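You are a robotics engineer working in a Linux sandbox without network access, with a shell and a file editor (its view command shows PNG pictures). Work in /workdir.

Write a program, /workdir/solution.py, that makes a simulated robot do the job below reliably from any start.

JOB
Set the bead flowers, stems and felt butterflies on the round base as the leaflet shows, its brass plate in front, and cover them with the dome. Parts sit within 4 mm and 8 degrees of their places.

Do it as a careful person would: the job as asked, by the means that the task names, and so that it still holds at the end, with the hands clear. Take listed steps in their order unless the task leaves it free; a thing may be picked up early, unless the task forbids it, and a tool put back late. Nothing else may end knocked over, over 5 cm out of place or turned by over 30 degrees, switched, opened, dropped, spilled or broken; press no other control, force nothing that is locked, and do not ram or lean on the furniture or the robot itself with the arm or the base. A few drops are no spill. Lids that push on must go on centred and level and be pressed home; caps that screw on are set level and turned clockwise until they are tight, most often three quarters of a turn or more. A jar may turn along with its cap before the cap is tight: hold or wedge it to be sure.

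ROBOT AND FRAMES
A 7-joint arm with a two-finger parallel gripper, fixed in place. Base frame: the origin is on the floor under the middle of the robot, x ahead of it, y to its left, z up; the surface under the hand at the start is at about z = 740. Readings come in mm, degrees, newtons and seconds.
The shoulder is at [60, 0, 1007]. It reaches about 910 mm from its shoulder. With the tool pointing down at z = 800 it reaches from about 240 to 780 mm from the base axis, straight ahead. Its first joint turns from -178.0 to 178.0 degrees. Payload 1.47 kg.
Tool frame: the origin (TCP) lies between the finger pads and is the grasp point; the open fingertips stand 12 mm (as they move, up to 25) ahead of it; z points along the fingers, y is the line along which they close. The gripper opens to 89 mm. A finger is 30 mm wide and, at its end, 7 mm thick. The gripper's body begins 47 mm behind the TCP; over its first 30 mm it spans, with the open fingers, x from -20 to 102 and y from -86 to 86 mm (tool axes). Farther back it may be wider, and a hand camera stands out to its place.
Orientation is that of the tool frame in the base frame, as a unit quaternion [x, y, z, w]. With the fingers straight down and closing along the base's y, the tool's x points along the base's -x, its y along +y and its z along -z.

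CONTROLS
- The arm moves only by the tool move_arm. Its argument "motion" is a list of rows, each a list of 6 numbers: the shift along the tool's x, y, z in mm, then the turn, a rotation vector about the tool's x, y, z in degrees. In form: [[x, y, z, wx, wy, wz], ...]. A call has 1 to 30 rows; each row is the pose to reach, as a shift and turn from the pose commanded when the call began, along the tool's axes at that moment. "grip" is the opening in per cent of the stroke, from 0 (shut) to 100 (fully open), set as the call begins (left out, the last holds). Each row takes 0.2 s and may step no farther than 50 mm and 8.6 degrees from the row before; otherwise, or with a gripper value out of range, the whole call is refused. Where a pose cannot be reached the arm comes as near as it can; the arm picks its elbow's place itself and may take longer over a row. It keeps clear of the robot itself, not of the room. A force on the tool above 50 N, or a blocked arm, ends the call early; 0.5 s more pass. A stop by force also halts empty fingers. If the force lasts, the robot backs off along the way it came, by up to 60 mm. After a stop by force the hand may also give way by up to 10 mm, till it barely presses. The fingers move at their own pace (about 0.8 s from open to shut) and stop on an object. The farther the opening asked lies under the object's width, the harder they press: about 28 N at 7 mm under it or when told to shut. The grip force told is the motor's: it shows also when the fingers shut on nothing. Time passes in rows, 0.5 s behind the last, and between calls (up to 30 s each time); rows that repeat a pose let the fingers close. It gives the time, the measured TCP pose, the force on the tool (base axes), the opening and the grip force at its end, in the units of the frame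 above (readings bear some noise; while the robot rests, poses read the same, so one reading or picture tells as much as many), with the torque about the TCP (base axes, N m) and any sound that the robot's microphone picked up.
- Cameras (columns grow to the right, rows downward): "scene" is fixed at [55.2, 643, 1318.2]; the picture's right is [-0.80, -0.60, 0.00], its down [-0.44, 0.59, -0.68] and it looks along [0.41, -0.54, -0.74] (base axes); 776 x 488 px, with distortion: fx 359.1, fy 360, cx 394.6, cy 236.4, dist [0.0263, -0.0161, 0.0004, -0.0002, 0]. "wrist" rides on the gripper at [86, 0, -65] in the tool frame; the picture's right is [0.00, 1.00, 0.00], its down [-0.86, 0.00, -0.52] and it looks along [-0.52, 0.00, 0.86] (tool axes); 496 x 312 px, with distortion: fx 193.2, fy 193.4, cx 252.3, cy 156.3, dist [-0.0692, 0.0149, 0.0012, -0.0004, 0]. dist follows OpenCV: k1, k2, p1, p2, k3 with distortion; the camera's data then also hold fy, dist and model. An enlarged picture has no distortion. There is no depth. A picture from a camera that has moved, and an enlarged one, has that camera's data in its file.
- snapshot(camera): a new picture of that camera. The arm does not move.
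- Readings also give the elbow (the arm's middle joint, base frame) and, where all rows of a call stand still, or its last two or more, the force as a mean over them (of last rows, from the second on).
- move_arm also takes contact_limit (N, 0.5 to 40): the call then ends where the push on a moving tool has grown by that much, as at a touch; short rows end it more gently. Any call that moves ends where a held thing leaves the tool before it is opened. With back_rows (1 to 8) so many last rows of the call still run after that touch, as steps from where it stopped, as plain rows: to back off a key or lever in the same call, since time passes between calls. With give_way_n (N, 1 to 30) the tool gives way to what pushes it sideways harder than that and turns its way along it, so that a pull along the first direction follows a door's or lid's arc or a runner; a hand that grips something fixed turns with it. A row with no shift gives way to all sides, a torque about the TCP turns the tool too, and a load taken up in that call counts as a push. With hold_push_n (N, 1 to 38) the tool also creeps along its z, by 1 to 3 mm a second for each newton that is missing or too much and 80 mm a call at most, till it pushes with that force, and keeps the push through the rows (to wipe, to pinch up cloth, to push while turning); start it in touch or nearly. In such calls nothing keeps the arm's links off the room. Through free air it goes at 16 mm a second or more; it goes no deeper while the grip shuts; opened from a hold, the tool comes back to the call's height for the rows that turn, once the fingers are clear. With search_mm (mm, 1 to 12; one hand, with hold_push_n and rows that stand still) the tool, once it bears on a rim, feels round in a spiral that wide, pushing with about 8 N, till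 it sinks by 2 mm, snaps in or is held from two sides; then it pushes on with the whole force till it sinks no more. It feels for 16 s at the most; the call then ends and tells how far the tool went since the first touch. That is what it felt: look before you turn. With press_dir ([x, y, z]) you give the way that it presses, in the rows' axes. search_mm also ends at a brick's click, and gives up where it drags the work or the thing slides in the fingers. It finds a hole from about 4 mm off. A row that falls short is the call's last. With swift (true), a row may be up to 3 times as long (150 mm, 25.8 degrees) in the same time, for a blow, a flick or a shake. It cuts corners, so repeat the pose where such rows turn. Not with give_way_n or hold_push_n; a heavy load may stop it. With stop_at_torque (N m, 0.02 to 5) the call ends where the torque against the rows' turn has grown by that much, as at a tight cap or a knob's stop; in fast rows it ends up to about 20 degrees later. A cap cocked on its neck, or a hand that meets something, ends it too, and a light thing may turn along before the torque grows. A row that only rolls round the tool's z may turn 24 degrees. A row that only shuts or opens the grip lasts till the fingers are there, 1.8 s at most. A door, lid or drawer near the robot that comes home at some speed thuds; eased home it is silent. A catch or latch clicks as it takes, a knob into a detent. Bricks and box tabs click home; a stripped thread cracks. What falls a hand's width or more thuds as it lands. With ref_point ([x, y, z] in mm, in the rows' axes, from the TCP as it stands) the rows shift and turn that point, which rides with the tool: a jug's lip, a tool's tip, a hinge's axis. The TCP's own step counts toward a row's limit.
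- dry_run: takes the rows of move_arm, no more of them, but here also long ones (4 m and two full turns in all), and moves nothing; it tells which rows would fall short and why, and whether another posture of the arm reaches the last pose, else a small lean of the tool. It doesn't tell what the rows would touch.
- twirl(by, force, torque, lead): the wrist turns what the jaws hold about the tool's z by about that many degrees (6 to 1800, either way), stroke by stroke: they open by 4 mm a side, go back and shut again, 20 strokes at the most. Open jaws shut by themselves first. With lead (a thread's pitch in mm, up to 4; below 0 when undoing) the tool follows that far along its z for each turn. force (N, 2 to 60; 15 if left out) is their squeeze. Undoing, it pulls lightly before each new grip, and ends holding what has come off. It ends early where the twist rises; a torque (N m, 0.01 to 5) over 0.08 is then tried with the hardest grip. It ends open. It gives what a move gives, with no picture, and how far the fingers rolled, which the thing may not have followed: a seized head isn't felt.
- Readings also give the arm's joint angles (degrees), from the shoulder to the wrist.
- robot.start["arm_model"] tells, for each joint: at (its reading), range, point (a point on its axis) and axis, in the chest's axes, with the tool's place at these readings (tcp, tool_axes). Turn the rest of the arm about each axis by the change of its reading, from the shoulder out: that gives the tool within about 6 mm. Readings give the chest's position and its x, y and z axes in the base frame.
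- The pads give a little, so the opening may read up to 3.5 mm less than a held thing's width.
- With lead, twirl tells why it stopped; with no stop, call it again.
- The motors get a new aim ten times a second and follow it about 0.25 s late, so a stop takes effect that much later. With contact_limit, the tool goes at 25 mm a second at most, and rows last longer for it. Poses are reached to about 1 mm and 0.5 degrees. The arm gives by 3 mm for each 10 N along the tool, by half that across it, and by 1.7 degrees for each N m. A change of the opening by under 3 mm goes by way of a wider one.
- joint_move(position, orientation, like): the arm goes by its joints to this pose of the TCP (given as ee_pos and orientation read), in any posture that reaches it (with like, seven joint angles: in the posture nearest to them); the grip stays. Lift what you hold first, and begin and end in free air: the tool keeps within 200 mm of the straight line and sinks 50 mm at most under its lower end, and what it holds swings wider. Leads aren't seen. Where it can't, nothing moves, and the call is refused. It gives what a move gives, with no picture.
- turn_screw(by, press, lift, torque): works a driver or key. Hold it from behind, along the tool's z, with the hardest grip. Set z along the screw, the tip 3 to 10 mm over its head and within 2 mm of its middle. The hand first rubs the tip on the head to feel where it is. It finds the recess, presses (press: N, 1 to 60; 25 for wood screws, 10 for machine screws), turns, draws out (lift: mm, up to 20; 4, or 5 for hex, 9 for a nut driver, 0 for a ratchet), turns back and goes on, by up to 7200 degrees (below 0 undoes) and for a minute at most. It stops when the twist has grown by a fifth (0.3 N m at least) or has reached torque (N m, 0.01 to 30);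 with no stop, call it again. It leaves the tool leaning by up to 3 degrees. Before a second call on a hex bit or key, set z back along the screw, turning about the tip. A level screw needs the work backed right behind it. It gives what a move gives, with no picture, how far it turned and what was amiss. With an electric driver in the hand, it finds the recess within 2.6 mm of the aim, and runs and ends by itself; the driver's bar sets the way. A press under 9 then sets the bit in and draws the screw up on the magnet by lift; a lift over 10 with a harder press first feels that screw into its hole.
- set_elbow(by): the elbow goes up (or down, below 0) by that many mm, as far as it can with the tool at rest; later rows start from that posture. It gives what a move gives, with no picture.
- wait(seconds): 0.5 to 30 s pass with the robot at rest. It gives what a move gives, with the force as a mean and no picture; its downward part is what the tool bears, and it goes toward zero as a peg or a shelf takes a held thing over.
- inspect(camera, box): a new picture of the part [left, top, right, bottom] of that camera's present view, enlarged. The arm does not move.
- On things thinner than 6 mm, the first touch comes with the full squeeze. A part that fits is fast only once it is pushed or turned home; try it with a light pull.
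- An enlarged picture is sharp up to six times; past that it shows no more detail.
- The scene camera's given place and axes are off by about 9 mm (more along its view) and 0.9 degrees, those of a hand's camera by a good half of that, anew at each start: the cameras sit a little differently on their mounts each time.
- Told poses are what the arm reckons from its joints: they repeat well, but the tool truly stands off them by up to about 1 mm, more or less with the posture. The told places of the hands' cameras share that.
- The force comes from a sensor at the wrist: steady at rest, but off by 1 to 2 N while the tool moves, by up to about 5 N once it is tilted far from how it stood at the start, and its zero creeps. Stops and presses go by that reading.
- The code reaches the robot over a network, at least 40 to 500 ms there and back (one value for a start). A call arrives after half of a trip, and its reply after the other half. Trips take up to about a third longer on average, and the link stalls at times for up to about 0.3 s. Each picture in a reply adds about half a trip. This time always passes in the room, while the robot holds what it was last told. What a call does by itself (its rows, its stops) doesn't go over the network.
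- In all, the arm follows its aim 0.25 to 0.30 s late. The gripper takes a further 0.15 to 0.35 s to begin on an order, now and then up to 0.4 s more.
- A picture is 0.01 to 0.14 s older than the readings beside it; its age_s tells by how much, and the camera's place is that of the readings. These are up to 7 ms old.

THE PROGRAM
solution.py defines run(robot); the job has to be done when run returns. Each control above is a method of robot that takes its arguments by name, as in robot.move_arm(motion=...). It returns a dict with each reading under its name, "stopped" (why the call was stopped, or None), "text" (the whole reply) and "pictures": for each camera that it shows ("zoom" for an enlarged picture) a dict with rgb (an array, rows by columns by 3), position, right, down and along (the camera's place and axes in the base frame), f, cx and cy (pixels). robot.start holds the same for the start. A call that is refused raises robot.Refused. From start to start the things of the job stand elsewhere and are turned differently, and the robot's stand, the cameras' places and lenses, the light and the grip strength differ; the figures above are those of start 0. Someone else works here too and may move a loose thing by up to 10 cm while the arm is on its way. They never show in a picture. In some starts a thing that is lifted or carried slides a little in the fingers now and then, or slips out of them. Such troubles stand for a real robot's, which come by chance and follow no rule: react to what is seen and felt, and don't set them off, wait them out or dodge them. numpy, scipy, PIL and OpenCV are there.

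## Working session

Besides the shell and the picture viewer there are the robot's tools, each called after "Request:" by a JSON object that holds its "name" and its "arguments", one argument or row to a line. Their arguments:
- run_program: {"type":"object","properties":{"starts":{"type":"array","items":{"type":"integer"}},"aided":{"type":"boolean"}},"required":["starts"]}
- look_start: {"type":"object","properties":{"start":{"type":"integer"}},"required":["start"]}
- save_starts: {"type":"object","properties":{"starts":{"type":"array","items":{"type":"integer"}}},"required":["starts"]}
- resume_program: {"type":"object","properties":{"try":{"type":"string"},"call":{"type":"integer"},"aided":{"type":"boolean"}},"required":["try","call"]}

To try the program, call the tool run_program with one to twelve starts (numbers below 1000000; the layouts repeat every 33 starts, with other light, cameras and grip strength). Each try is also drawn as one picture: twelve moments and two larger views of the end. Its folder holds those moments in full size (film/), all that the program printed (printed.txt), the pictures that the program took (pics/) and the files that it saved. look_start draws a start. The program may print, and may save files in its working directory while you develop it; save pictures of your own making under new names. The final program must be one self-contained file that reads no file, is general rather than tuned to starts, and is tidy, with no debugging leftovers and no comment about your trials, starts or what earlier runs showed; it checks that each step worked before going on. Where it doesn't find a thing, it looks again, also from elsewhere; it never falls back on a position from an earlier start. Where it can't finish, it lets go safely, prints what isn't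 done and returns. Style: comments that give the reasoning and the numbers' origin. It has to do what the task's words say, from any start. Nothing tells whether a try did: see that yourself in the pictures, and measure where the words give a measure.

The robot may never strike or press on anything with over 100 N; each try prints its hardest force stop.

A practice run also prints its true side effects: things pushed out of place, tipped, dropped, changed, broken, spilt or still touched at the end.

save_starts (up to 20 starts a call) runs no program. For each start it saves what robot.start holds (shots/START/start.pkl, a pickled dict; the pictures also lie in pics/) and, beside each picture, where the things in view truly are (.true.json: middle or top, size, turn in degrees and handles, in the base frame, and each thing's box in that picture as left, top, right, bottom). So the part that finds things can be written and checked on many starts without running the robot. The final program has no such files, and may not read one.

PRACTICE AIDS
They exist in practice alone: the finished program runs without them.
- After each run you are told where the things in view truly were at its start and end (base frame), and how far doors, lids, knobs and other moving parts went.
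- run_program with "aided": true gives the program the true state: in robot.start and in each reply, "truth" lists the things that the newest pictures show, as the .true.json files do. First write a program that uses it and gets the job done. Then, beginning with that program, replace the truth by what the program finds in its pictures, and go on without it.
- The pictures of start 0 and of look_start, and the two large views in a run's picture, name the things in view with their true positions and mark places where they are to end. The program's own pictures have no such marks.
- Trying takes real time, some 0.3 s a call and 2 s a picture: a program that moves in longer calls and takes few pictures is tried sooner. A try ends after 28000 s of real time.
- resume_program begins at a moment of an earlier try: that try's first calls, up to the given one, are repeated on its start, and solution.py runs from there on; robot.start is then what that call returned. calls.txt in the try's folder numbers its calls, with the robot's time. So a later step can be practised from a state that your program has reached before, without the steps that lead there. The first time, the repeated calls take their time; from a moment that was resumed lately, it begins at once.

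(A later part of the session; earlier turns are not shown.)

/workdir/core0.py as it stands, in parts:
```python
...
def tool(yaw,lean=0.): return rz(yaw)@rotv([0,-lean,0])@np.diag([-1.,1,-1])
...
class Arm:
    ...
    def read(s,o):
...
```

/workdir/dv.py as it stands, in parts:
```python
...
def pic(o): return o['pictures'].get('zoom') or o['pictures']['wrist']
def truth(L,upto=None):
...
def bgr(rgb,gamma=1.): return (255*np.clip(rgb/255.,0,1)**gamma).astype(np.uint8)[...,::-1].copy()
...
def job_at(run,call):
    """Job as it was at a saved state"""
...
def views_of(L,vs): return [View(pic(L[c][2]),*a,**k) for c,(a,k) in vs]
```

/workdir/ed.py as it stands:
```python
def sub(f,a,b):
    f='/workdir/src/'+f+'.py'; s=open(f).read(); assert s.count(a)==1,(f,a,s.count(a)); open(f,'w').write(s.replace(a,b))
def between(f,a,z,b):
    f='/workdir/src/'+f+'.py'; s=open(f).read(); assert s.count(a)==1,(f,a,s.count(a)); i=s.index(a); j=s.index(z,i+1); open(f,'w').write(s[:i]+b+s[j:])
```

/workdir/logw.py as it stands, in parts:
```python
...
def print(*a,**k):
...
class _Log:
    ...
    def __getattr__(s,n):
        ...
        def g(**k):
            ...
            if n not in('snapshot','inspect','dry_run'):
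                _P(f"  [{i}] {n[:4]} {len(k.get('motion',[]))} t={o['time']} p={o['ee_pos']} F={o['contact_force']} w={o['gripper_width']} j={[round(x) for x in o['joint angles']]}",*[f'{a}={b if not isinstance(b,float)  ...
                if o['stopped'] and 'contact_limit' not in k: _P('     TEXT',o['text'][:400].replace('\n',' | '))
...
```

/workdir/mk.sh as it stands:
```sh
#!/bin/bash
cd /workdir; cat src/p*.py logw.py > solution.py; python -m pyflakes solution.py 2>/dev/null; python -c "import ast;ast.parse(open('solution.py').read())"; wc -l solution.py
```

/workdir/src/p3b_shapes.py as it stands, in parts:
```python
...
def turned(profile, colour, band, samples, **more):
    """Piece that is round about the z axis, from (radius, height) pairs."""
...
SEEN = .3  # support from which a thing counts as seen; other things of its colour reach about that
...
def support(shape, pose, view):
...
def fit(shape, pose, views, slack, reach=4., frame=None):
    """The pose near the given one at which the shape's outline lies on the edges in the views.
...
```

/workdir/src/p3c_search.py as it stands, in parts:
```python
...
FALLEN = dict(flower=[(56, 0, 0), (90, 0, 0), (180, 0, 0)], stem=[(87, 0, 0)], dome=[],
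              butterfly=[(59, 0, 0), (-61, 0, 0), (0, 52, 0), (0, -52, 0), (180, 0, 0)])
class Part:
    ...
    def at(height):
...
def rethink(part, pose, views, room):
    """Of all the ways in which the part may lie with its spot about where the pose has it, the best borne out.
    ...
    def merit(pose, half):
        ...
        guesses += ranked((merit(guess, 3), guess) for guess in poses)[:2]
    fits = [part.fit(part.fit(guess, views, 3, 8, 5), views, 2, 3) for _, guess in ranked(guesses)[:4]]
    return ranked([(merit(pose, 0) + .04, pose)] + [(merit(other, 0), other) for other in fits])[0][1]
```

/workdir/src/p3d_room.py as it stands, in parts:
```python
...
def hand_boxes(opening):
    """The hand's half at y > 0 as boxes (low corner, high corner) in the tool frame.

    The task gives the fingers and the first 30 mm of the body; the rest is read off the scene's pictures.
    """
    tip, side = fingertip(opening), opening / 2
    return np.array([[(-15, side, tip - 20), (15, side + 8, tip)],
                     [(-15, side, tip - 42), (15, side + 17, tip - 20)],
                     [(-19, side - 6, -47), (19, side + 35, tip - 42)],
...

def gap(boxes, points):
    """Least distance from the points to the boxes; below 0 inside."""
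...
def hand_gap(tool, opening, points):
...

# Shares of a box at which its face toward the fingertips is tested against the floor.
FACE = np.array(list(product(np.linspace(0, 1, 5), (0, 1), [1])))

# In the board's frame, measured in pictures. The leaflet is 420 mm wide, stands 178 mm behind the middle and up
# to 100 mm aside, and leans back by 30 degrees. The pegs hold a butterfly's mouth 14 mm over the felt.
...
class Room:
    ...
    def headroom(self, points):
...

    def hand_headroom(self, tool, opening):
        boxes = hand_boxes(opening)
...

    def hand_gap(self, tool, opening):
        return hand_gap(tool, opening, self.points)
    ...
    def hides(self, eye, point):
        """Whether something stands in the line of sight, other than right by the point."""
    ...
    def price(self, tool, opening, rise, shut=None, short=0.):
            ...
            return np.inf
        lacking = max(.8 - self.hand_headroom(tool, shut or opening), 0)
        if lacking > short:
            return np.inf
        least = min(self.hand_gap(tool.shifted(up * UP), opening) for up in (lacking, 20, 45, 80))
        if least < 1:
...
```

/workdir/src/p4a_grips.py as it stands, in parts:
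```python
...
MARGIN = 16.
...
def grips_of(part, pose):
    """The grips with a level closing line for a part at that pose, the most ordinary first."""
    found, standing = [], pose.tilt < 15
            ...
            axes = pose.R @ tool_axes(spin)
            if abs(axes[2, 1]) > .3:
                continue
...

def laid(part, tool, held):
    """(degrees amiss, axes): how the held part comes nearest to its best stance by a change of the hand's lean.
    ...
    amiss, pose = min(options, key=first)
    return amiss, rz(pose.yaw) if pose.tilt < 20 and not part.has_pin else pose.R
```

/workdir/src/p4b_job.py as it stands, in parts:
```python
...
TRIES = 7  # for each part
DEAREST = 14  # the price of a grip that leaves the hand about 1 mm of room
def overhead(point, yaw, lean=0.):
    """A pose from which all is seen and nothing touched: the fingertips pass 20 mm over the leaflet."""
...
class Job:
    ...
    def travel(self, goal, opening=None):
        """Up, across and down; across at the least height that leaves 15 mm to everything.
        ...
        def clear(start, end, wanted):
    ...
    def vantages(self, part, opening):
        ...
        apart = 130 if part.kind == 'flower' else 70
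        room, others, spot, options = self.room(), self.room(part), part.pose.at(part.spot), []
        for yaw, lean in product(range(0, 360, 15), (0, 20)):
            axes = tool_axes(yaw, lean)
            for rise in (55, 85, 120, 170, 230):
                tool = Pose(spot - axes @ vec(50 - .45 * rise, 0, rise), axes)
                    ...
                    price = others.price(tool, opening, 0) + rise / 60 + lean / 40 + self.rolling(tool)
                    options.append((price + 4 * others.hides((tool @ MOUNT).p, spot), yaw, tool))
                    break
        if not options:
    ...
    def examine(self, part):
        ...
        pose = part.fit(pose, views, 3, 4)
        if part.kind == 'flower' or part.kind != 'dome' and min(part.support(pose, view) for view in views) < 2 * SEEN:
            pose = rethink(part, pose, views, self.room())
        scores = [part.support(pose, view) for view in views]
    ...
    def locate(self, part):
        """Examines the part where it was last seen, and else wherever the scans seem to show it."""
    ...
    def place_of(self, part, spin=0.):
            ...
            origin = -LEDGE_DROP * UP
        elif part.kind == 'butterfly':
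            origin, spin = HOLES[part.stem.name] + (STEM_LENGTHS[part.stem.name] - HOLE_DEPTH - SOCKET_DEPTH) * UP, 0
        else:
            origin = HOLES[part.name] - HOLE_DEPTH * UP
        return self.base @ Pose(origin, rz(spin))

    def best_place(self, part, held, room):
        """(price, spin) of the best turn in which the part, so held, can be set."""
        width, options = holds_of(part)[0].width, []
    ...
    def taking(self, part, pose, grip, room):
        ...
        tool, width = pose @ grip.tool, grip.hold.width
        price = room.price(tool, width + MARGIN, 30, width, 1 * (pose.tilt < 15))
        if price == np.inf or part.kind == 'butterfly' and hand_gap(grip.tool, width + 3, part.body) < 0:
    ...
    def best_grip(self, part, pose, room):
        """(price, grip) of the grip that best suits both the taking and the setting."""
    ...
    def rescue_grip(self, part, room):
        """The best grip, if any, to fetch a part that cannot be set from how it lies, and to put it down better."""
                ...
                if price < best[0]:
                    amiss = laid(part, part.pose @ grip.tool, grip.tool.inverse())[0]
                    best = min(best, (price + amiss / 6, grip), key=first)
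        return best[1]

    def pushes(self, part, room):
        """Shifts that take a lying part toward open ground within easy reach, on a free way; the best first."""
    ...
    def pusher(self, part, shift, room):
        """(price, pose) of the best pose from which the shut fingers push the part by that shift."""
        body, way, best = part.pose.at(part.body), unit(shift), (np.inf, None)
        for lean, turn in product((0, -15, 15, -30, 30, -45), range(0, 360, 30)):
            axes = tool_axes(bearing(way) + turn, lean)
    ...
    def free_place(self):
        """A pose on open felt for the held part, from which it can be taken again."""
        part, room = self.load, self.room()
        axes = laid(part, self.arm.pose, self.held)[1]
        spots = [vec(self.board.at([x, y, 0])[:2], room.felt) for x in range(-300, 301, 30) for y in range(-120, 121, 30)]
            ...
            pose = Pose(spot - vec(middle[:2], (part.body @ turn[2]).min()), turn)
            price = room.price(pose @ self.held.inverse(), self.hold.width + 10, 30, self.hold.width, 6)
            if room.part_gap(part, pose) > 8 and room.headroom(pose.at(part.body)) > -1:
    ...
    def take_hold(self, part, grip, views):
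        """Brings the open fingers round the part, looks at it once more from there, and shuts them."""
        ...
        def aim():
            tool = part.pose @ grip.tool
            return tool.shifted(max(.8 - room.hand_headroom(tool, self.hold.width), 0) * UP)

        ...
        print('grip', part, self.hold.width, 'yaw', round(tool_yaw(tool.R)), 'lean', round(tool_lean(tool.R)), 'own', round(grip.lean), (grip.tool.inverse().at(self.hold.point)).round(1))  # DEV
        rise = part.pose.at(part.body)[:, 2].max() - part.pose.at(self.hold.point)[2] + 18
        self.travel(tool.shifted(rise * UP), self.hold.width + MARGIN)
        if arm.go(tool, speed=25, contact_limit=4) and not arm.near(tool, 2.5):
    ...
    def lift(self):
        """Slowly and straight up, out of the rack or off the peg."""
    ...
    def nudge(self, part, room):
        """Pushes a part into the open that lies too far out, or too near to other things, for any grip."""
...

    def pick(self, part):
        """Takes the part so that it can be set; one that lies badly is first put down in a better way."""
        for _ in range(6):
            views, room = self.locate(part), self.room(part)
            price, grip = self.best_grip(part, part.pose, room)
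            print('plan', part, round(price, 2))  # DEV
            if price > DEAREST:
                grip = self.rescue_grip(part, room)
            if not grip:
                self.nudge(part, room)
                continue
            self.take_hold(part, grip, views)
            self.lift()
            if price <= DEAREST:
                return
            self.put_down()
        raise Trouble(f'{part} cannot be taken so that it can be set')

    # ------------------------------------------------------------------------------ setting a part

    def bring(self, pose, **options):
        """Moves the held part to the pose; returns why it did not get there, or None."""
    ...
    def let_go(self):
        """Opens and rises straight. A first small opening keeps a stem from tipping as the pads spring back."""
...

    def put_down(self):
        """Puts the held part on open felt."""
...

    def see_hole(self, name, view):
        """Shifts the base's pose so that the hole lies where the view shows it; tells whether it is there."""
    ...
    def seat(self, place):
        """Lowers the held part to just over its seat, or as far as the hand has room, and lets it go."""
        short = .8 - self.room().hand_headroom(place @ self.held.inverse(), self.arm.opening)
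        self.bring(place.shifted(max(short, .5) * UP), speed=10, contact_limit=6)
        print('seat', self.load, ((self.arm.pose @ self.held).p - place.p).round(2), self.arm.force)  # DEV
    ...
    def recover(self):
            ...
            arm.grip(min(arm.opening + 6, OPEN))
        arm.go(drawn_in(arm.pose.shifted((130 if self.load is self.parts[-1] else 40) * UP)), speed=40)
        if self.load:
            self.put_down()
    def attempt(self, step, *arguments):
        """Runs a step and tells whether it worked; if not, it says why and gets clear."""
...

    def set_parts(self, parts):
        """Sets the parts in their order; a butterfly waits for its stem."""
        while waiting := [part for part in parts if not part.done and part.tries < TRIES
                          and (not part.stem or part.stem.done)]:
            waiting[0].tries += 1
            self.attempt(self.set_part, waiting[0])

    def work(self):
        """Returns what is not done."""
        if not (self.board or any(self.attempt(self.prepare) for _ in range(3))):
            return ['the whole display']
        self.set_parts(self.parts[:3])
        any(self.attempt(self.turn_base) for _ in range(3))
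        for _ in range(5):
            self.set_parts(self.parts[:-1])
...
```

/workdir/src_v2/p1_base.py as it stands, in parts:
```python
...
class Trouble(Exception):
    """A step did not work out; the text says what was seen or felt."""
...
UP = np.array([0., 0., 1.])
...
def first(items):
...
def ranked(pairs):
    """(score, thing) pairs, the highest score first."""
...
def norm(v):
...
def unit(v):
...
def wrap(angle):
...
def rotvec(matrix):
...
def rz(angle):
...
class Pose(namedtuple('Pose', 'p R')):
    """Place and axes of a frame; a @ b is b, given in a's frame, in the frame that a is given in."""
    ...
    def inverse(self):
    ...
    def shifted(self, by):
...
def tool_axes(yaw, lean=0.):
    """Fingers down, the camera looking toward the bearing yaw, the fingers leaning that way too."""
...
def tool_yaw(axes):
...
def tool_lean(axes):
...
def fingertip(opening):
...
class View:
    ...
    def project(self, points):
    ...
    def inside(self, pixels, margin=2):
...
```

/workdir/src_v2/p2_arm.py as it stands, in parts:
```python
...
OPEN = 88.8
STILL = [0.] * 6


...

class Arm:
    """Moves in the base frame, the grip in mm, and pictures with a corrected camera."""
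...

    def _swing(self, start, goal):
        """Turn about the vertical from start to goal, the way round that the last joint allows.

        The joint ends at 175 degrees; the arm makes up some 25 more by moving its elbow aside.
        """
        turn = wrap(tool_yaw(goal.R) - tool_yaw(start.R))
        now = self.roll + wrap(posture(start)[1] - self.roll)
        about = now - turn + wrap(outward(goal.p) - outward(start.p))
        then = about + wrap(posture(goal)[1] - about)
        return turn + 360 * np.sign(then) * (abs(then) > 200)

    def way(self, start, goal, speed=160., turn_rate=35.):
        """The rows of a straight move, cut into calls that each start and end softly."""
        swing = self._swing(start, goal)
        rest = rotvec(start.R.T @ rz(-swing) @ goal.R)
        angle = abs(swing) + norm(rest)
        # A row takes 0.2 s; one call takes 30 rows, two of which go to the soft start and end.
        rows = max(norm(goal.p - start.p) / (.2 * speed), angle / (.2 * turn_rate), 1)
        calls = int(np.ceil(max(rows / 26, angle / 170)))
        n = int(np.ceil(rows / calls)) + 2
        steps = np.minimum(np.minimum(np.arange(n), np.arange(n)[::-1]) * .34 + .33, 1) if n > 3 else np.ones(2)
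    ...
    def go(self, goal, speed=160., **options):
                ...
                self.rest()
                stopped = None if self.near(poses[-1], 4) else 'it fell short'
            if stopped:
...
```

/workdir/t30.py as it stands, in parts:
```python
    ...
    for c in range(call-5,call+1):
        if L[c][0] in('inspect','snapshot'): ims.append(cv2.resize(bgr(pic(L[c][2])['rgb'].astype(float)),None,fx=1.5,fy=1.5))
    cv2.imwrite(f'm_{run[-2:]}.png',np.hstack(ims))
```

```bash
cd /workdir && grep -n -B12 "^examine the long stem \[0.53" runs/019_start46/trace.txt | grep pic;  grep -n -B12 "^examine the short stem \[0.92 0.85\] \[303.6" runs/019_start35/trace.txt | grep pic; grep -n -B3 -A8 "^nudge" runs/019_start35/trace.txt | cut -c1-160;  python th.py 019_start46 long 380 480 | cut -c1-200
```

```text
584-  [405] pic
585-  [406] pic
586-  [407] pic
587-  [408] pic
588-  [409] pic
589-  [410] pic
593-  [413] pic
595-  [415] pic
373-  [266] pic
374-  [267] pic
375-  [268] pic
376-  [269] pic
377-  [270] pic
381-  [273] pic
384-  [276] pic
355-  [252] pic
356-examine the short stem [0.99 0.87] [290.1 524.5 751.4] 80.7 -176.1
357-plan the short stem inf
358:nudge the short stem [-71.  71.   0.] 2.6 45 -15
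359-  [253] move 18 t=502.2 p=[309.6, 540.6, 823.8] F=[0.1, -0.2, 0.2] w=0.0 j=[96, 61, -58, 70, 49, 89, 176] grip=0.1 
360-  [254] move 11 t=505.0 p=[308.9, 540.9, 779.3] F=[0.3, 0.5, 0.2] w=0.0 j=[96, 64, -56, 72, 50, 85, 175] contact_limit=3 
361-  [255] move 20 t=509.6 p=[285.8, 564.7, 779.0] F=[0.4, 0.2, -0.1] w=0.0 j=[111, 53, -49, 93, 28, 50, 72] contact_limit=3 
362-  [256] move 20 t=513.8 p=[264.9, 586.0, 780.4] F=[0.1, 1.6, 0.5] w=0.0 j=[80, 35, -10, 105, 21, 27, -33] contact_limit=3 stopped in row 18: the force on th
363-  [257] move 2 t=514.8 p=[265.5, 584.6, 780.3] F=[-1.3, 3.3, 0.0] w=0.0 j=[80, 35, -10, 106, 21, 27, -33] 
364-  [258] move 8 t=516.9 p=[267.2, 583.1, 825.3] F=[-0.1, 0.1, -0.2] w=0.0 j=[80, 30, -12, 106, 19, 32, -31] 
365-  [259] move 4 t=518.7 p=[266.6, 582.9, 860.9] F=[0.2, 0.3, 0.3] w=0.0 j=[81, 26, -13, 105, 16, 36, -29] 
366-  [260] move 24 t=524.1 p=[225.0, 620.9, 861.1] F=[-0.1, 0.1, 0.0] w=28.7 j=[101, 46, -38, 77, 29, 66, 105] grip=33.1 
380 move [256.2, 518.5, 790.7] 29.7 ('long', [276.0, 453.0, 800.0], -45.0, 0, [750.0, 850.0])
392 move [276.1, 452.6, 853.5] 13.5 ('long', [276.0, 453.0, 800.0], -45.0, 0, [750.0, 851.0])
393 move [276.1, 452.7, 875.3] 13.5 ('long', [276.0, 453.0, 822.0], -45.0, 0, [772.0, 873.0])
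394 move [275.7, 452.9, 887.6] 13.5 ('long', [276.0, 453.0, 834.0], -45.0, 0, [784.0, 885.0])
395 move [387.8, 458.2, 899.9] 13.5 ('long', [387.0, 458.0, 847.0], -54.0, 1, [797.0, 897.0])
396 move [387.9, 457.8, 899.8] 21.1 ('long', [323.0, 487.0, 755.0], -101.0, 87, [746.0, 765.0])
397 move [387.9, 457.8, 899.8] 0.0 ('long', [323.0, 487.0, 755.0], -101.0, 87, [746.0, 764.0])
421 move [367.4, 478.3, 776.4] 5.9 ('long', [323.0, 487.0, 755.0], -101.0, 87, [746.0, 765.0])
422 move [367.4, 478.3, 776.4] 11.9 ('long', [323.0, 487.0, 755.0], -101.0, 87, [746.0, 764.0])
453 move [366.5, 479.8, 780.6] 0.0 ('long', [323.0, 487.0, 755.0], -101.0, 87, [746.0, 765.0])
454 move [366.2, 480.1, 820.1] 0.0 ('long', [323.0, 487.0, 755.0], -101.0, 87, [746.0, 764.0])
```

```bash
cd /workdir && python vf.py 019_start46 fit_examine,fit_take_hold,fit_rethink 413 452 1.0; cp m.png m2.png; python vf.py 019_start35 fit_examine,fit_take_hold,fit_rethink 248 276 1.0; python -c "
import cv2,numpy as np
a,b=cv2.imread('m2.png'),cv2.imread('m.png'); cv2.imwrite('m.png',np.vstack([a[:624],b[:312]]))"
```

```text
10
4
```

View /workdir/m.png

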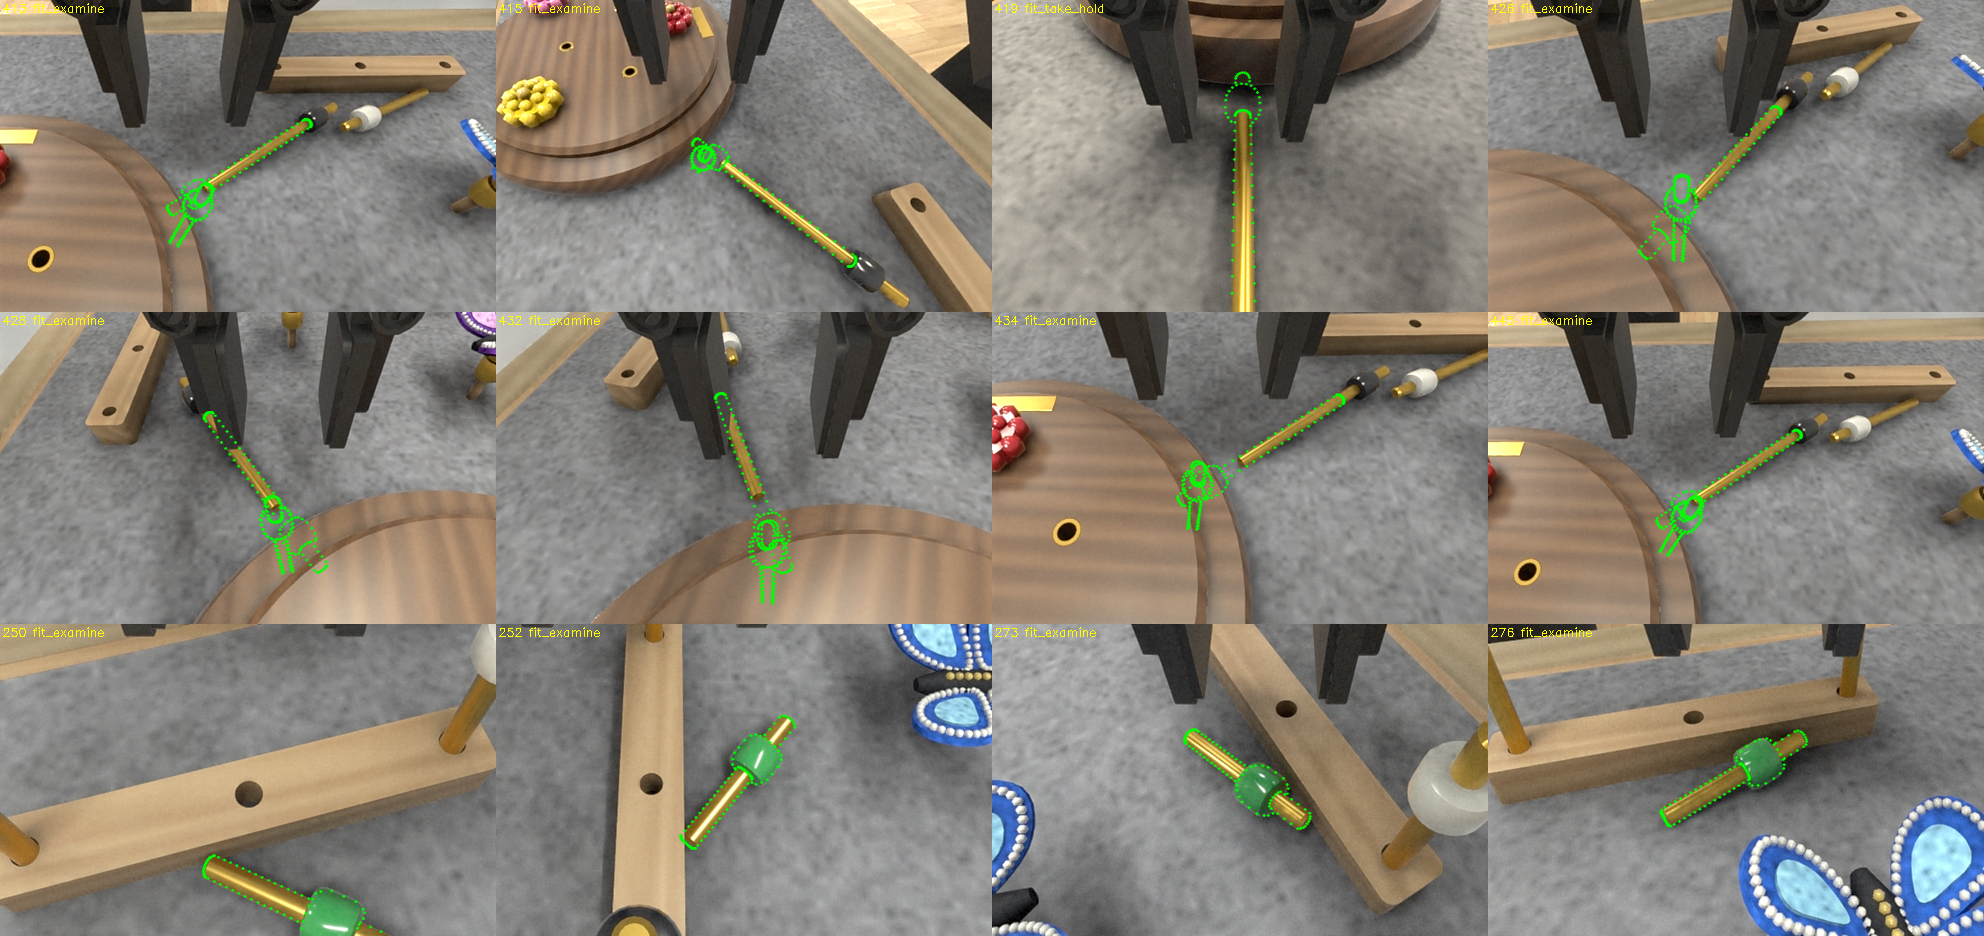

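```bash
cd /workdir && cat > t34.py <<'E'
from dv import *
j,L,F=job_at('019_start46',419)
c=419; v=View(pic(L[c][2]),j.arm.mount_error,j.arm.gains); op=[o['gripper_width'] for n,k,o in L[:c] if 'gripper_width' in o][-1]
tip=fingertip(op); print(op,tip)
# rectify onto the plane x=15 of the tool
ys=np.arange(-50,50,.125); zs=np.arange(-25,32,.125)
Y,Z=np.meshgrid(ys,zs); P=v.tool.at(np.stack([15+0*Y,Y,Z],-1))
im=bgr(v.sample(v.rgb,v.project(P))*2,.7)
def px(y,z): return (int((y+50)*8),int((z+25)*8))
for s in (1,-1):
  for b in hand_boxes(op)[:3]:
    cv2.rectangle(im,px(s*b[0,1],b[0,2]),px(s*b[1,1],b[1,2]),(0,255,0),1)
for d in range(0,45,5): cv2.putText(im,str(d),px(-3,tip-d),0,.4,(0,255,255))
ims=[im]
c=[i for i,(n,k,o) in enumerate(L) if n=='snapshot'][0]; v=View(pic(L[c][2]),j.arm.mount_error,j.arm.gains); op=[o['gripper_width'] for n,k,o in L[:c] if 'gripper_width' in o][-1]
tip=fingertip(op); print(op,tip)
ys=np.arange(0,100,.125); zs=np.arange(-37,20,.125)
Y,Z=np.meshgrid(ys,zs); P=v.tool.at(np.stack([15+0*Y,Y,Z],-1))
im=bgr(v.sample(v.rgb,v.project(P))*2,.7)
def px(y,z): return (int(y*8),int((z+37)*8))
for b in hand_boxes(op)[:3]: cv2.rectangle(im,px(b[0,1],b[0,2]),px(b[1,1],b[1,2]),(0,255,0),1)
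cv2.imwrite('m.png',np.hstack([ims[0],im]))
E
python t34.py
```

```text
28.7 24.739177012446945
88.8 12.09322985944415
```

View /workdir/m.png

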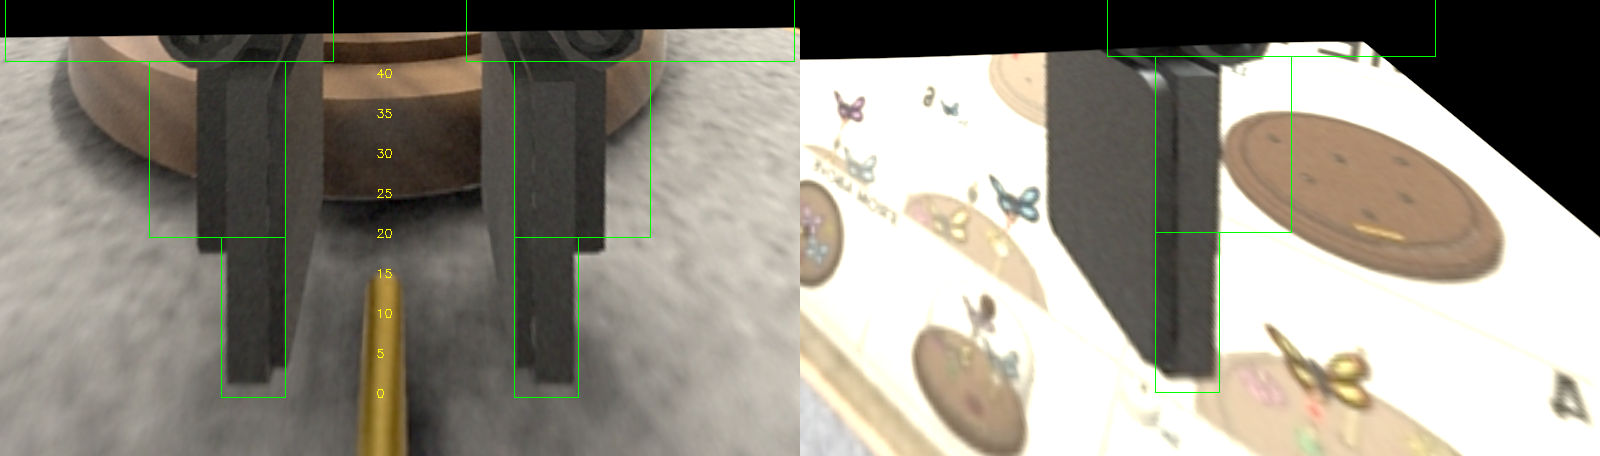

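```bash
cd /workdir && cat > t34.py <<'E'
from dv import *
j,L,F=job_at('019_start46',419)
ims=[]; seen=set()
for c,(n,k,o) in enumerate(L):
    if 'gripper_width' in o: op=o['gripper_width']
    if n not in('inspect','snapshot') or c<20: continue
    v=View(pic(o),j.arm.mount_error,j.arm.gains); tip=fingertip(op); key=int(op//12)
    if key in seen or key>3 or not v.inside(v.project(v.tool.at([[15,op/2+18,tip-25],[15,op/2,tip]]))).all() or v.f[0]<(300 if key else 100): continue
    seen.add(key); print(c,op,tip)
    ys=np.arange(-5,45,.125); zs=np.arange(-25,32,.125)
    Y,Z=np.meshgrid(ys,zs); P=v.tool.at(np.stack([15+0*Y,Y,Z],-1))
    im=bgr(v.sample(v.rgb,v.project(P))*2,.7)
    def px(y,z): return (int((y+5)*8),int((z+25)*8))
    for x,T,d,col in((15,7.5,0,(0,255,0)),(5,15,8,(0,0,255))):
        s=71/(86-x); cv2.rectangle(im,px(op/2*s,-25),px((op/2+T)*s,-65+(tip-d+65)*s),col,1)
    ims.append(im)
cv2.imwrite('m.png',np.hstack(ims))
E
python t34.py
```

```text
22 1.7 24.39280742892391
67 30.4 24.649428176331362
262 13.2 24.94761141305416
```

View /workdir/m.png

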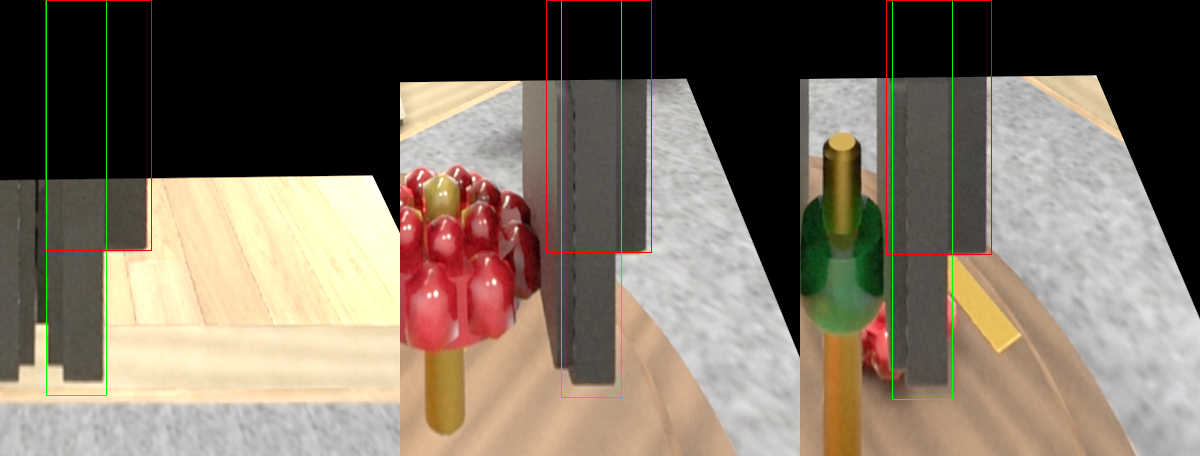

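```bash
cd /workdir && cp -r src src_v3 && cat > e1.py <<'E'
from ed import *
# hand model
sub('p3d_room',"""    The task gives the fingers and the first 30 mm of the body; the rest is read off the scene's pictures.
""","""    The task gives the fingers and the first 30 mm of the body; the rib on a finger's back, the second box,
    and the rest are read off the pictures.
""")
sub('p3d_room',"""[[(-15, side, tip - 20), (15, side + 8, tip)],
                     [(-15, side, tip - 42), (15, side + 17, tip - 20)],""","""[[(-15, side, tip - 42), (15, side + 8, tip)],
                     [(-6, side, tip - 42), (6, side + 15.5, tip - 7.5)],""")
between('p3d_room',"# Shares of a box at which its face","# In the board's frame",'''def hand_face(*openings):
    """Points on those faces of the hand's boxes that look toward the fingertips, at each of these openings."""
    boxes = np.concatenate([hand_boxes(opening) for opening in openings])
    shares = np.array(list(product(np.linspace(0, 1, 5), (0, 1), [1])))
    half = (boxes[:, :1] + shares * (boxes[:, 1:] - boxes[:, :1])).reshape(-1, 3)
    return np.r_[half, half * [1, -1, 1]]


''')
between('p3d_room',"    def hand_headroom(self","    def hand_gap(self",'''    def hand_headroom(self, tool, *openings):
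        return self.headroom(tool.at(hand_face(*openings)))

''')
sub('p3d_room',"self.hand_headroom(tool, shut or opening), 0)","self.hand_headroom(tool, opening, shut or opening), 0)")
sub('p4b_job',"room.hand_headroom(tool, self.hold.width), 0) * UP)","room.hand_headroom(tool, self.hold.width, self.hold.width + MARGIN), 0) * UP)")
sub('p4b_job',"30, width, 1 * (pose.tilt < 15))","30, width, 1.5)")
# putting down
between('p4a_grips',"def laid(","    return amiss, rz",'''def laid(part, tool, held, opening):
    """(price, axes) of the stance in which the held part is best put down, after a change of the hand's lean.

    A butterfly and the dome stand; a pin would topple, so it is laid on its side. Where the hand reaches
    lower than the part, the part has to fall the rest.
    """
    wanted, face, options = FALLEN[part.kind][0][0] if part.has_pin else 0, hand_face(opening), []
    for lean in np.arange(-60, 31, 2):
        hand = Pose(tool.p, tool_axes(tool_yaw(tool.R), lean))
        pose = hand @ held
        fall = max(pose.at(part.body)[:, 2].min() - hand.at(face)[:, 2].min(), 0)
        options.append((abs(pose.tilt - wanted) / 6 + fall / 5, pose))
    price, pose = min(options, key=first)
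''')
sub('p4a_grips',"    return amiss, rz","    return price, rz")
sub('p4b_job',"""                    amiss = laid(part, part.pose @ grip.tool, grip.tool.inverse())[0]
                    best = min(best, (price + amiss / 6, grip), key=first)
""","""                    price += laid(part, part.pose @ grip.tool, grip.tool.inverse(), grip.hold.width)[0]
                    best = min(best, (price, grip), key=first)
""")
sub('p4b_job',"laid(part, self.arm.pose, self.held)[1]","laid(part, self.arm.pose, self.held, self.hold.width)[1]")
sub('p4b_job',"self.hold.width + 10, 30, self.hold.width, 6)","self.hold.width + 10, 45, self.hold.width, 25)")
between('p4b_job',"    def put_down(self):","    def see_hole",'''    def lacking(self, pose):
        """By how much the hand has to stay over where it would bring the held part to that pose."""
        return .8 - self.room().hand_headroom(pose @ self.held.inverse(), self.arm.opening, self.arm.opening + 10)

    def put_down(self):
        """Puts the held part on open felt; it feels for the felt down to 2 mm under where that should be."""
        pose = self.free_place()
        print('put down', self.load, pose.p.round(), round(pose.tilt), round(self.lacking(pose), 1))  # DEV
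        pose = pose.shifted(max(self.lacking(pose), -2) * UP)
        self.travel(pose.shifted(27 * UP) @ self.held.inverse())
        self.bring(pose, speed=10, contact_limit=2)
        self.let_go()

''')
sub('p4b_job',"""        short = .8 - self.room().hand_headroom(place @ self.held.inverse(), self.arm.opening)
        self.bring(place.shifted(max(short, .5) * UP)""","""        self.bring(place.shifted(max(self.lacking(place), .5) * UP)""")
# recover
sub('p4b_job',"""        arm.go(drawn_in(arm.pose.shifted((130 if self.load is self.parts[-1] else 40) * UP)), speed=40)
""","""        rise = np.clip(1060 - arm.pose.p[2], 1, 130 if self.load is self.parts[-1] else 40)
        if arm.go(drawn_in(arm.pose.shifted(rise * UP)), speed=40) == FELL_SHORT:
            arm.unfold(overhead(arm.pose.p, outward(arm.pose.p) + 180))
""")
sub('p2_arm',"STILL = [0.] * 6\n","FELL_SHORT = 'it fell short'\n")
sub('p2_arm',"else 'it fell short'","else FELL_SHORT")
# swing
between('p2_arm',"    def _swing(self","        rest = rotvec(start",'''    def _swing(self, start, goal):
        """Turn about the vertical from start to goal, the way round that the last joint allows.

        The joint ends at 175 degrees; the arm makes up some 25 more by moving its elbow aside.
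        Small moves may be made in touch with things, so they never go the long way round.
        """
        turn = wrap(tool_yaw(goal.R) - tool_yaw(start.R))
        now = self.roll + wrap(posture(start)[1] - self.roll)
        about = now - turn + wrap(outward(goal.p) - outward(start.p))
        then = about + wrap(posture(goal)[1] - about)
        small = abs(turn) < 10 and norm(goal.p - start.p) < 120
        return turn + 360 * np.sign(then) * (abs(then) > 190 and not small)

    def way(self, start, goal, speed=160., turn_rate=35.):
        """The rows of a straight move, cut into calls that each start and end softly."""
        swing = self._swing(start, goal)
        stops = [start, erect(start), erect(goal), goal]
        if abs(swing) > 30 and (stops[1] is not start or stops[2] is not goal):
            return [rows for a, b in zip(stops, stops[1:]) if a is not b for rows in self.way(a, b, speed, turn_rate)]
''')
sub('p2_arm',"class Arm:",'''def erect(pose):
    """The pose without a strong lean, at which a swinging hand may point along the forearm and flip the wrist over."""
    lean = tool_lean(pose.R)
    return pose if abs(lean) < 37 else Pose(pose.p, tool_axes(tool_yaw(pose.R), 20 * np.sign(lean)))


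class Arm:''')
# looking at fallen parts
sub('p4b_job',"""                    options.append((price + 4 * others.hides((tool @ MOUNT).p, spot), yaw, tool))
""","""                    eye = (tool @ MOUNT).p
                    price += 4 * others.hides(eye, spot) + 4 * max(.5 - unit(eye - spot) @ face, 0)
                    options.append((price, yaw, tool))
""")
sub('p4b_job',"""        room, others, spot, options = self.room(), self.room(part), part.pose.at(part.spot), []
""","""        room, others, spot, options = self.room(), self.room(part), part.pose.at(part.spot), []
        # A fallen butterfly shows its turn best on the side that has the patches.
        face = part.pose.R[:, 2] if part.kind == 'butterfly' and 15 < part.pose.tilt < 120 else UP
""")
sub('p4b_job',"""        if part.kind == 'flower' or part.kind != 'dome' and min(part.support(pose, view) for view in views) < 2 * SEEN:
""","""        unsure = pose.tilt > 15 or min(part.support(pose, view) for view in views) < 2 * SEEN
        if part.kind == 'flower' or part.kind != 'dome' and unsure:
""")
sub('p3c_search',"""    fits = [part.fit(part.fit""","""    if part.kind == 'butterfly':
        # Its socket may have been matched, and yet not its turn about that.
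        guesses += ranked((merit(guess, 3), guess) for guess in (pose @ Pose(0 * UP, rz(spin)) for spin in range(0, 360, 12)))[:2]
    elif part.kind == 'stem':
        # The bare rod looks the same end for end, and a black bead is much like a shadow.
        guess = pose.turned(rz(180), pose.at(part.shape[0].anchor * 1.5))
        guesses.append((merit(guess, 3), guess))
    fits = [part.fit(part.fit""")
# pick
between('p4b_job',"    def pick(self","    # ------------------------------------------------------------------------------ setting a part",'''    def pick(self, part):
        """Takes the part so that it can be set; one that lies badly is first put down in a better way."""
        for _ in range(6):
            views, room = self.locate(part), self.room(part)
            price, grip = self.best_grip(part, part.pose, room)
            print('plan', part, round(price, 2))  # DEV
            if price > DEAREST:
                grip = self.rescue_grip(part, room)
            if not grip or len(part.failed) > 1 and part.pose.tilt > 15:
                part.failed.clear()
                self.nudge(part, room)
                continue
            self.take_hold(part, grip, views)
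            self.lift()
            if price <= DEAREST:
                return
            part.failed.clear()
            self.put_down()
        raise Trouble(f'{part} cannot be taken so that it can be set')

''')
sub('p4b_job',"product((0, -15, 15, -30, 30, -45), range","product((0, -15, 15, -30, 30, -45, -60), range")
between('p4b_job',"    def set_parts(self","    def work(self",'''    def set_parts(self, parts):
        """Sets the parts in their order. A butterfly waits for its stem.

        The flowers make one step of the leaflet, and so do the stems: there, one that has failed lets the
        others go first, which also makes room round it.
        """
        while waiting := [part for part in parts if not part.done and part.tries < TRIES
                          and (not part.stem or part.stem.done)]:
            step = [part for part in waiting if part.kind == waiting[0].kind and part.has_pin] or waiting[:1]
            part = min(step, key=lambda part: part.tries // 3)
            part.tries += 1
            self.attempt(self.set_part, part)

''')
E
python e1.py; grep -n "STILL" src/*.py; grep -n "anchor" src/p3b_shapes.py | head -3; ./mk.sh; cat t25.py
```

```text
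29:# how many places of the outline are looked at, and of two pieces that with the nearer anchor hides the other.
31:Piece = namedtuple('Piece', 'points colour band samples anchor trust sunk')
34:def piece(points, colour, band, samples, anchor=None, trust=1.):
2055 solution.py
"""nudges for the cases without a grip"""
from dv import *
for run,k,i,pose in pickle.load(open(f'bad{sys.argv[1]}.pkl','rb')):
    j=job_at(run,k)[0]; part=j.parts[i]; part.pose=Pose(*pose); room=j.room(part); t0=time.time(); log=[]
    at=j.board.inverse().at(part.pose.p).round()
    for n in range(4):
        if j.best_grip(part,part.pose,room)[0]<14 or j.rescue_grip(part,room): log.append('grip'); break
        for m,shift in enumerate(j.pushes(part,room)):
            price,tool=j.pusher(part,shift,room)
            if price<np.inf: break
        else: log.append(f'NONE of {len(j.pushes(part,room))}'); break
        log.append((m,(shift@j.board.R).round().tolist()[:2],round(price,1),round(tool_lean(tool.R)))); part.pose=part.pose.shifted(shift)
    print(run,part,round(part.pose.tilt),at,log,round(time.time()-t0),flush=True)
```

```bash
cd /workdir && python - <<'E'
from ed import *
sub('p3c_search',"guess = pose.turned(rz(180), pose.at(part.shape[0].anchor * 1.5))","guess = pose.turned(rz(180), pose.at((part.spot - 6 * UP) / 2))")
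E
cat > t35.py <<'E'
from dv import *
def lastfit(run,calls,name):
    j,L,F=job_at(run,calls[-1]); part=[p for p in j.parts if p.name==name][0]
    f=[f for f in F if f[0]=='fit_examine' and [c for c,_ in f[4]]==calls][0]
    return j,L,part,Pose(*f[3]),views_of(L,f[4])
def plan(j,part):
    room=j.room(part); t0=time.time()
    p,g=j.best_grip(part,part.pose,room); r=j.rescue_grip(part,room)
    print('   best',round(p,1),'rescue',r and (r.hold.width,round(tool_yaw((part.pose@r.tool).R)),round(tool_lean((part.pose@r.tool).R)),r.tool.inverse().at(r.hold.point).round(1)))
    if p>14 and not r:
        P=j.pushes(part,room)
        for m,shift in enumerate(P):
            price,tool=j.pusher(part,shift,room)
            if price<np.inf: print('   push',m,shift.round(),round(price,1),round(tool_lean(tool.R))); break
        else: print('   no push of',len(P))
    print('   t',round(time.time()-t0,1))
import re
def calls_before(run,pat):
    T=open(glob.glob(f'runs/{run}')[0]+'/trace.txt').read().split('\n'); i=[i for i,l in enumerate(T) if l.startswith(pat)][0]
    return [int(re.match(r'  \[(\d+)\] pic',l)[1]) for l in T[:i] if re.match(r'  \[(\d+)\] pic',l)][-2:]
if __name__=='__main__':
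  for run,name,pat in (('019_start46','long','examine the long stem [0.53'),('019_start47','orange','examine the orange butterfly [0.58'),('019_start44','orange','examine the orange butterfly [0.8  0.48'),('019_start35','short','examine the short stem [0.92 0.85] [303.6'),('019_start36','medium','examine the medium stem [0.95 0.94'),('019_start46','medium','plan the medium stem 18.13'),('019_start44','short','examine the short stem [0.85 0.91'),('019_start47','medium','examine the medium stem [0.78 0.91')):
    calls=calls_before(run,pat); j,L,part,pose,views=lastfit(run,calls,name); t0=time.time()
    new=rethink(part,pose,views,j.room()); t=truth(L,calls[-1])[name]
    print(run,part,[round(part.support(pose,v),2) for v in views],'->',[round(part.support(new,v),2) for v in views],new.p.round(),round(new.tilt),'truth',t['centre'],t['tilt'],round(time.time()-t0,1))
    part.pose=new; j.load=None; plan(j,part)
E
python t35.py
```

```text
019_start46 the long stem [0.53, 0.66] -> [0.83, 0.84] [371. 477. 754.] 88 truth [323.0, 487.0, 755.0] 87 0.5
   best inf rescue (13.4, -11, 0, array([10.5, -0. , 22. ]))
   t 0.3
019_start47 the orange butterfly [0.58, 0.4] -> [0.66, 0.48] [335. 667. 755.] 54 truth [333.0, 681.0, 764.0] 59 2.0
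   best inf rescue None
   no push of 21
   t 4.9
019_start44 the orange butterfly [0.8, 0.48] -> [0.8, 0.48] [376. 760. 755.] 56 truth [363.0, 763.0, 765.0] 54 2.0
   best inf rescue None
   push 10 [ 21. -21.   0.] 4.7 -30
   t 2.8
019_start35 the short stem [0.92, 0.85] -> [0.92, 0.85] [304. 537. 752.] 81 truth [281.0, 549.0, 756.0] 83 0.4
   best inf rescue None
   no push of 26
   t 3.3
019_start36 the medium stem [0.95, 0.94] -> [0.95, 0.94] [304. 388. 753.] 85 truth [337.0, 408.0, 756.0] 86 0.4
   best inf rescue None
   push 6 [-35. -35.   0.] 1.2 0
   t 1.7
019_start46 the medium stem [0.94, 0.95] -> [0.94, 0.95] [214. 532. 753.] 86 truth [250.0, 520.0, 756.0] 86 0.5
   best inf rescue (13.4, -197, -18, array([-10.5,  -0. ,  22. ]))
   t 0.2
019_start44 the short stem [0.85, 0.91] -> [0.85, 0.91] [457. 372. 751.] 82 truth [433.0, 375.0, 756.0] 83 0.5
   best 6.9 rescue (13.4, -187, 0, array([ 0., -0., 20.]))
   t 0.6
019_start47 the medium stem [0.78, 0.91] -> [0.78, 0.91] [369. 258. 753.] 86 truth [395.0, 231.0, 756.0] 86 0.5
   best 6.6 rescue (13.4, -47, 0, array([-0.,  0., 20.]))
   t 0.3
```

```bash
cd /workdir && cat > e2.py <<'E'
from ed import *
sub('p4a_grips','''    """The grips with a level closing line for a part at that pose, the most ordinary first."""''',
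'''    """The grips for a part at that pose, the most ordinary first.

    The closing line is about level, except at a butterfly, which may lie askew to all of its holds.
    """''')
sub('p4a_grips',"if abs(axes[2, 1]) > .3:","if abs(axes[2, 1]) > (.7 if hold.spins else .3):")
sub('p3d_room',"def gap(boxes, points):",'''def way_out(tool):
    """The steepest direction along which the fingers pass what is between them."""
    return unit(UP - tool.R[2, 1] * tool.R[:, 1])


def gap(boxes, points):''')
sub('p3d_room',"self.hand_gap(tool.shifted(up * UP), opening) for up in (lacking, 20, 45, 80))","self.hand_gap(tool.shifted(up * way_out(tool)), opening) for up in (lacking, 20, 45, 80))")
sub('p4b_job',"""        rise = part.pose.at(part.body)[:, 2].max() - part.pose.at(self.hold.point)[2] + 18
        self.travel(tool.shifted(rise * UP), self""","""        rise = ((part.pose.at(part.body) - part.pose.at(self.hold.point)) @ way_out(tool)).max() + 18
        self.travel(tool.shifted(rise * way_out(tool)), self""")
E
python e2.py; python t35.py 2>&1 | head -12; cat t20.py; ls -la bad*.pkl
```

```text
019_start46 the long stem [0.53, 0.66] -> [0.83, 0.84] [371. 477. 754.] 88 truth [323.0, 487.0, 755.0] 87 0.5
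   best inf rescue (13.4, -11, 0, array([10.5, -0. , 22. ]))
   t 0.4
019_start47 the orange butterfly [0.58, 0.4] -> [0.66, 0.48] [335. 667. 755.] 54 truth [333.0, 681.0, 764.0] 59 2.9
   best inf rescue (46.8, -116, -17, array([ 0. ,  0. , 14.1]))
   t 0.2
019_start44 the orange butterfly [0.8, 0.48] -> [0.8, 0.48] [376. 760. 755.] 56 truth [363.0, 763.0, 765.0] 54 2.7
   best inf rescue None
   push 10 [ 21. -21.   0.] 4.7 -30
   t 3.8
019_start35 the short stem [0.92, 0.85] -> [0.92, 0.85] [304. 537. 752.] 81 truth [281.0, 549.0, 756.0] 83 0.5
   best inf rescue None
"""how often a fallen part has no grip"""
from dv import *
from collections import Counter
rng=np.random.default_rng(int(sys.argv[1])); C=Counter(); bad=[]
def fallen(j,part,origin):
    room=j.room(part)
    while True:
        st=FALLEN[part.kind][rng.choice(len(FALLEN[part.kind]),p={'flower':[.6,.1,.3],'stem':[1],'butterfly':[.1,.1,.25,.25,.3]}[part.kind])]
        R=rz(rng.uniform(0,360))@rot(st); c=origin+vec(rng.normal(0,38,2),0)
        mid=R@part.points.mean(0); fl=room.floor(vec(c[:2],0)[None])[0]
        if fl==room.felt+RACK_HEIGHT: continue
        pose=Pose(vec(c[:2]-mid[:2],fl-(part.points@R[2]).min()),R)
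        if room.part_gap(part,pose)>0 and room.headroom(pose.at(part.body))>-1: return pose,st
if __name__=='__main__':
  for run in ('017_start11','017_start13','017_start0','017_start14','017_start15','017_start9'):
    r=glob.glob(f'runs/{run}')[0]; S=pickle.load(open(r+'/states.pkl','rb'))
    j,L,F=job_at(run,min(S)); del L,F
    for k in sorted(S):
        s=S[k]; P=lambda t: None if t is None else Pose(*t); j.base=P(s['base'])
        for p,(q,d) in zip(j.parts,s['parts']): p.pose,p.done=P(q),d
        todo=[p for p in j.parts if not p.done]
        if not todo or todo[0].kind=='dome' or todo[0].pose is None: continue
        part=todo[0]; origin=part.pose.p
        for _ in range(3):
            part.pose,st=fallen(j,part,origin); room=j.room(part)
            price,grip=j.best_grip(part,part.pose,room); res='direct'
            if price>=14:
                try: j.rescue_grip(part,room); res='rescue'
                except Trouble: res='none'; print(run,part,st,round(norm(part.pose.p[:2])),j.board.inverse().at(part.pose.p).round()); bad.append((run,k,j.parts.index(part),tuple(part.pose)))
            C[part.kind,st,res]+=1
  for k in sorted(C): print(k,C[k])
  pickle.dump(bad,open(f'bad{sys.argv[1]}.pkl','wb'))
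-rw-r--r-- 1 agent agent 3065 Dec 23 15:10 bad1.pkl
-rw-r--r-- 1 agent agent 3738 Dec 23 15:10 bad2.pkl
```

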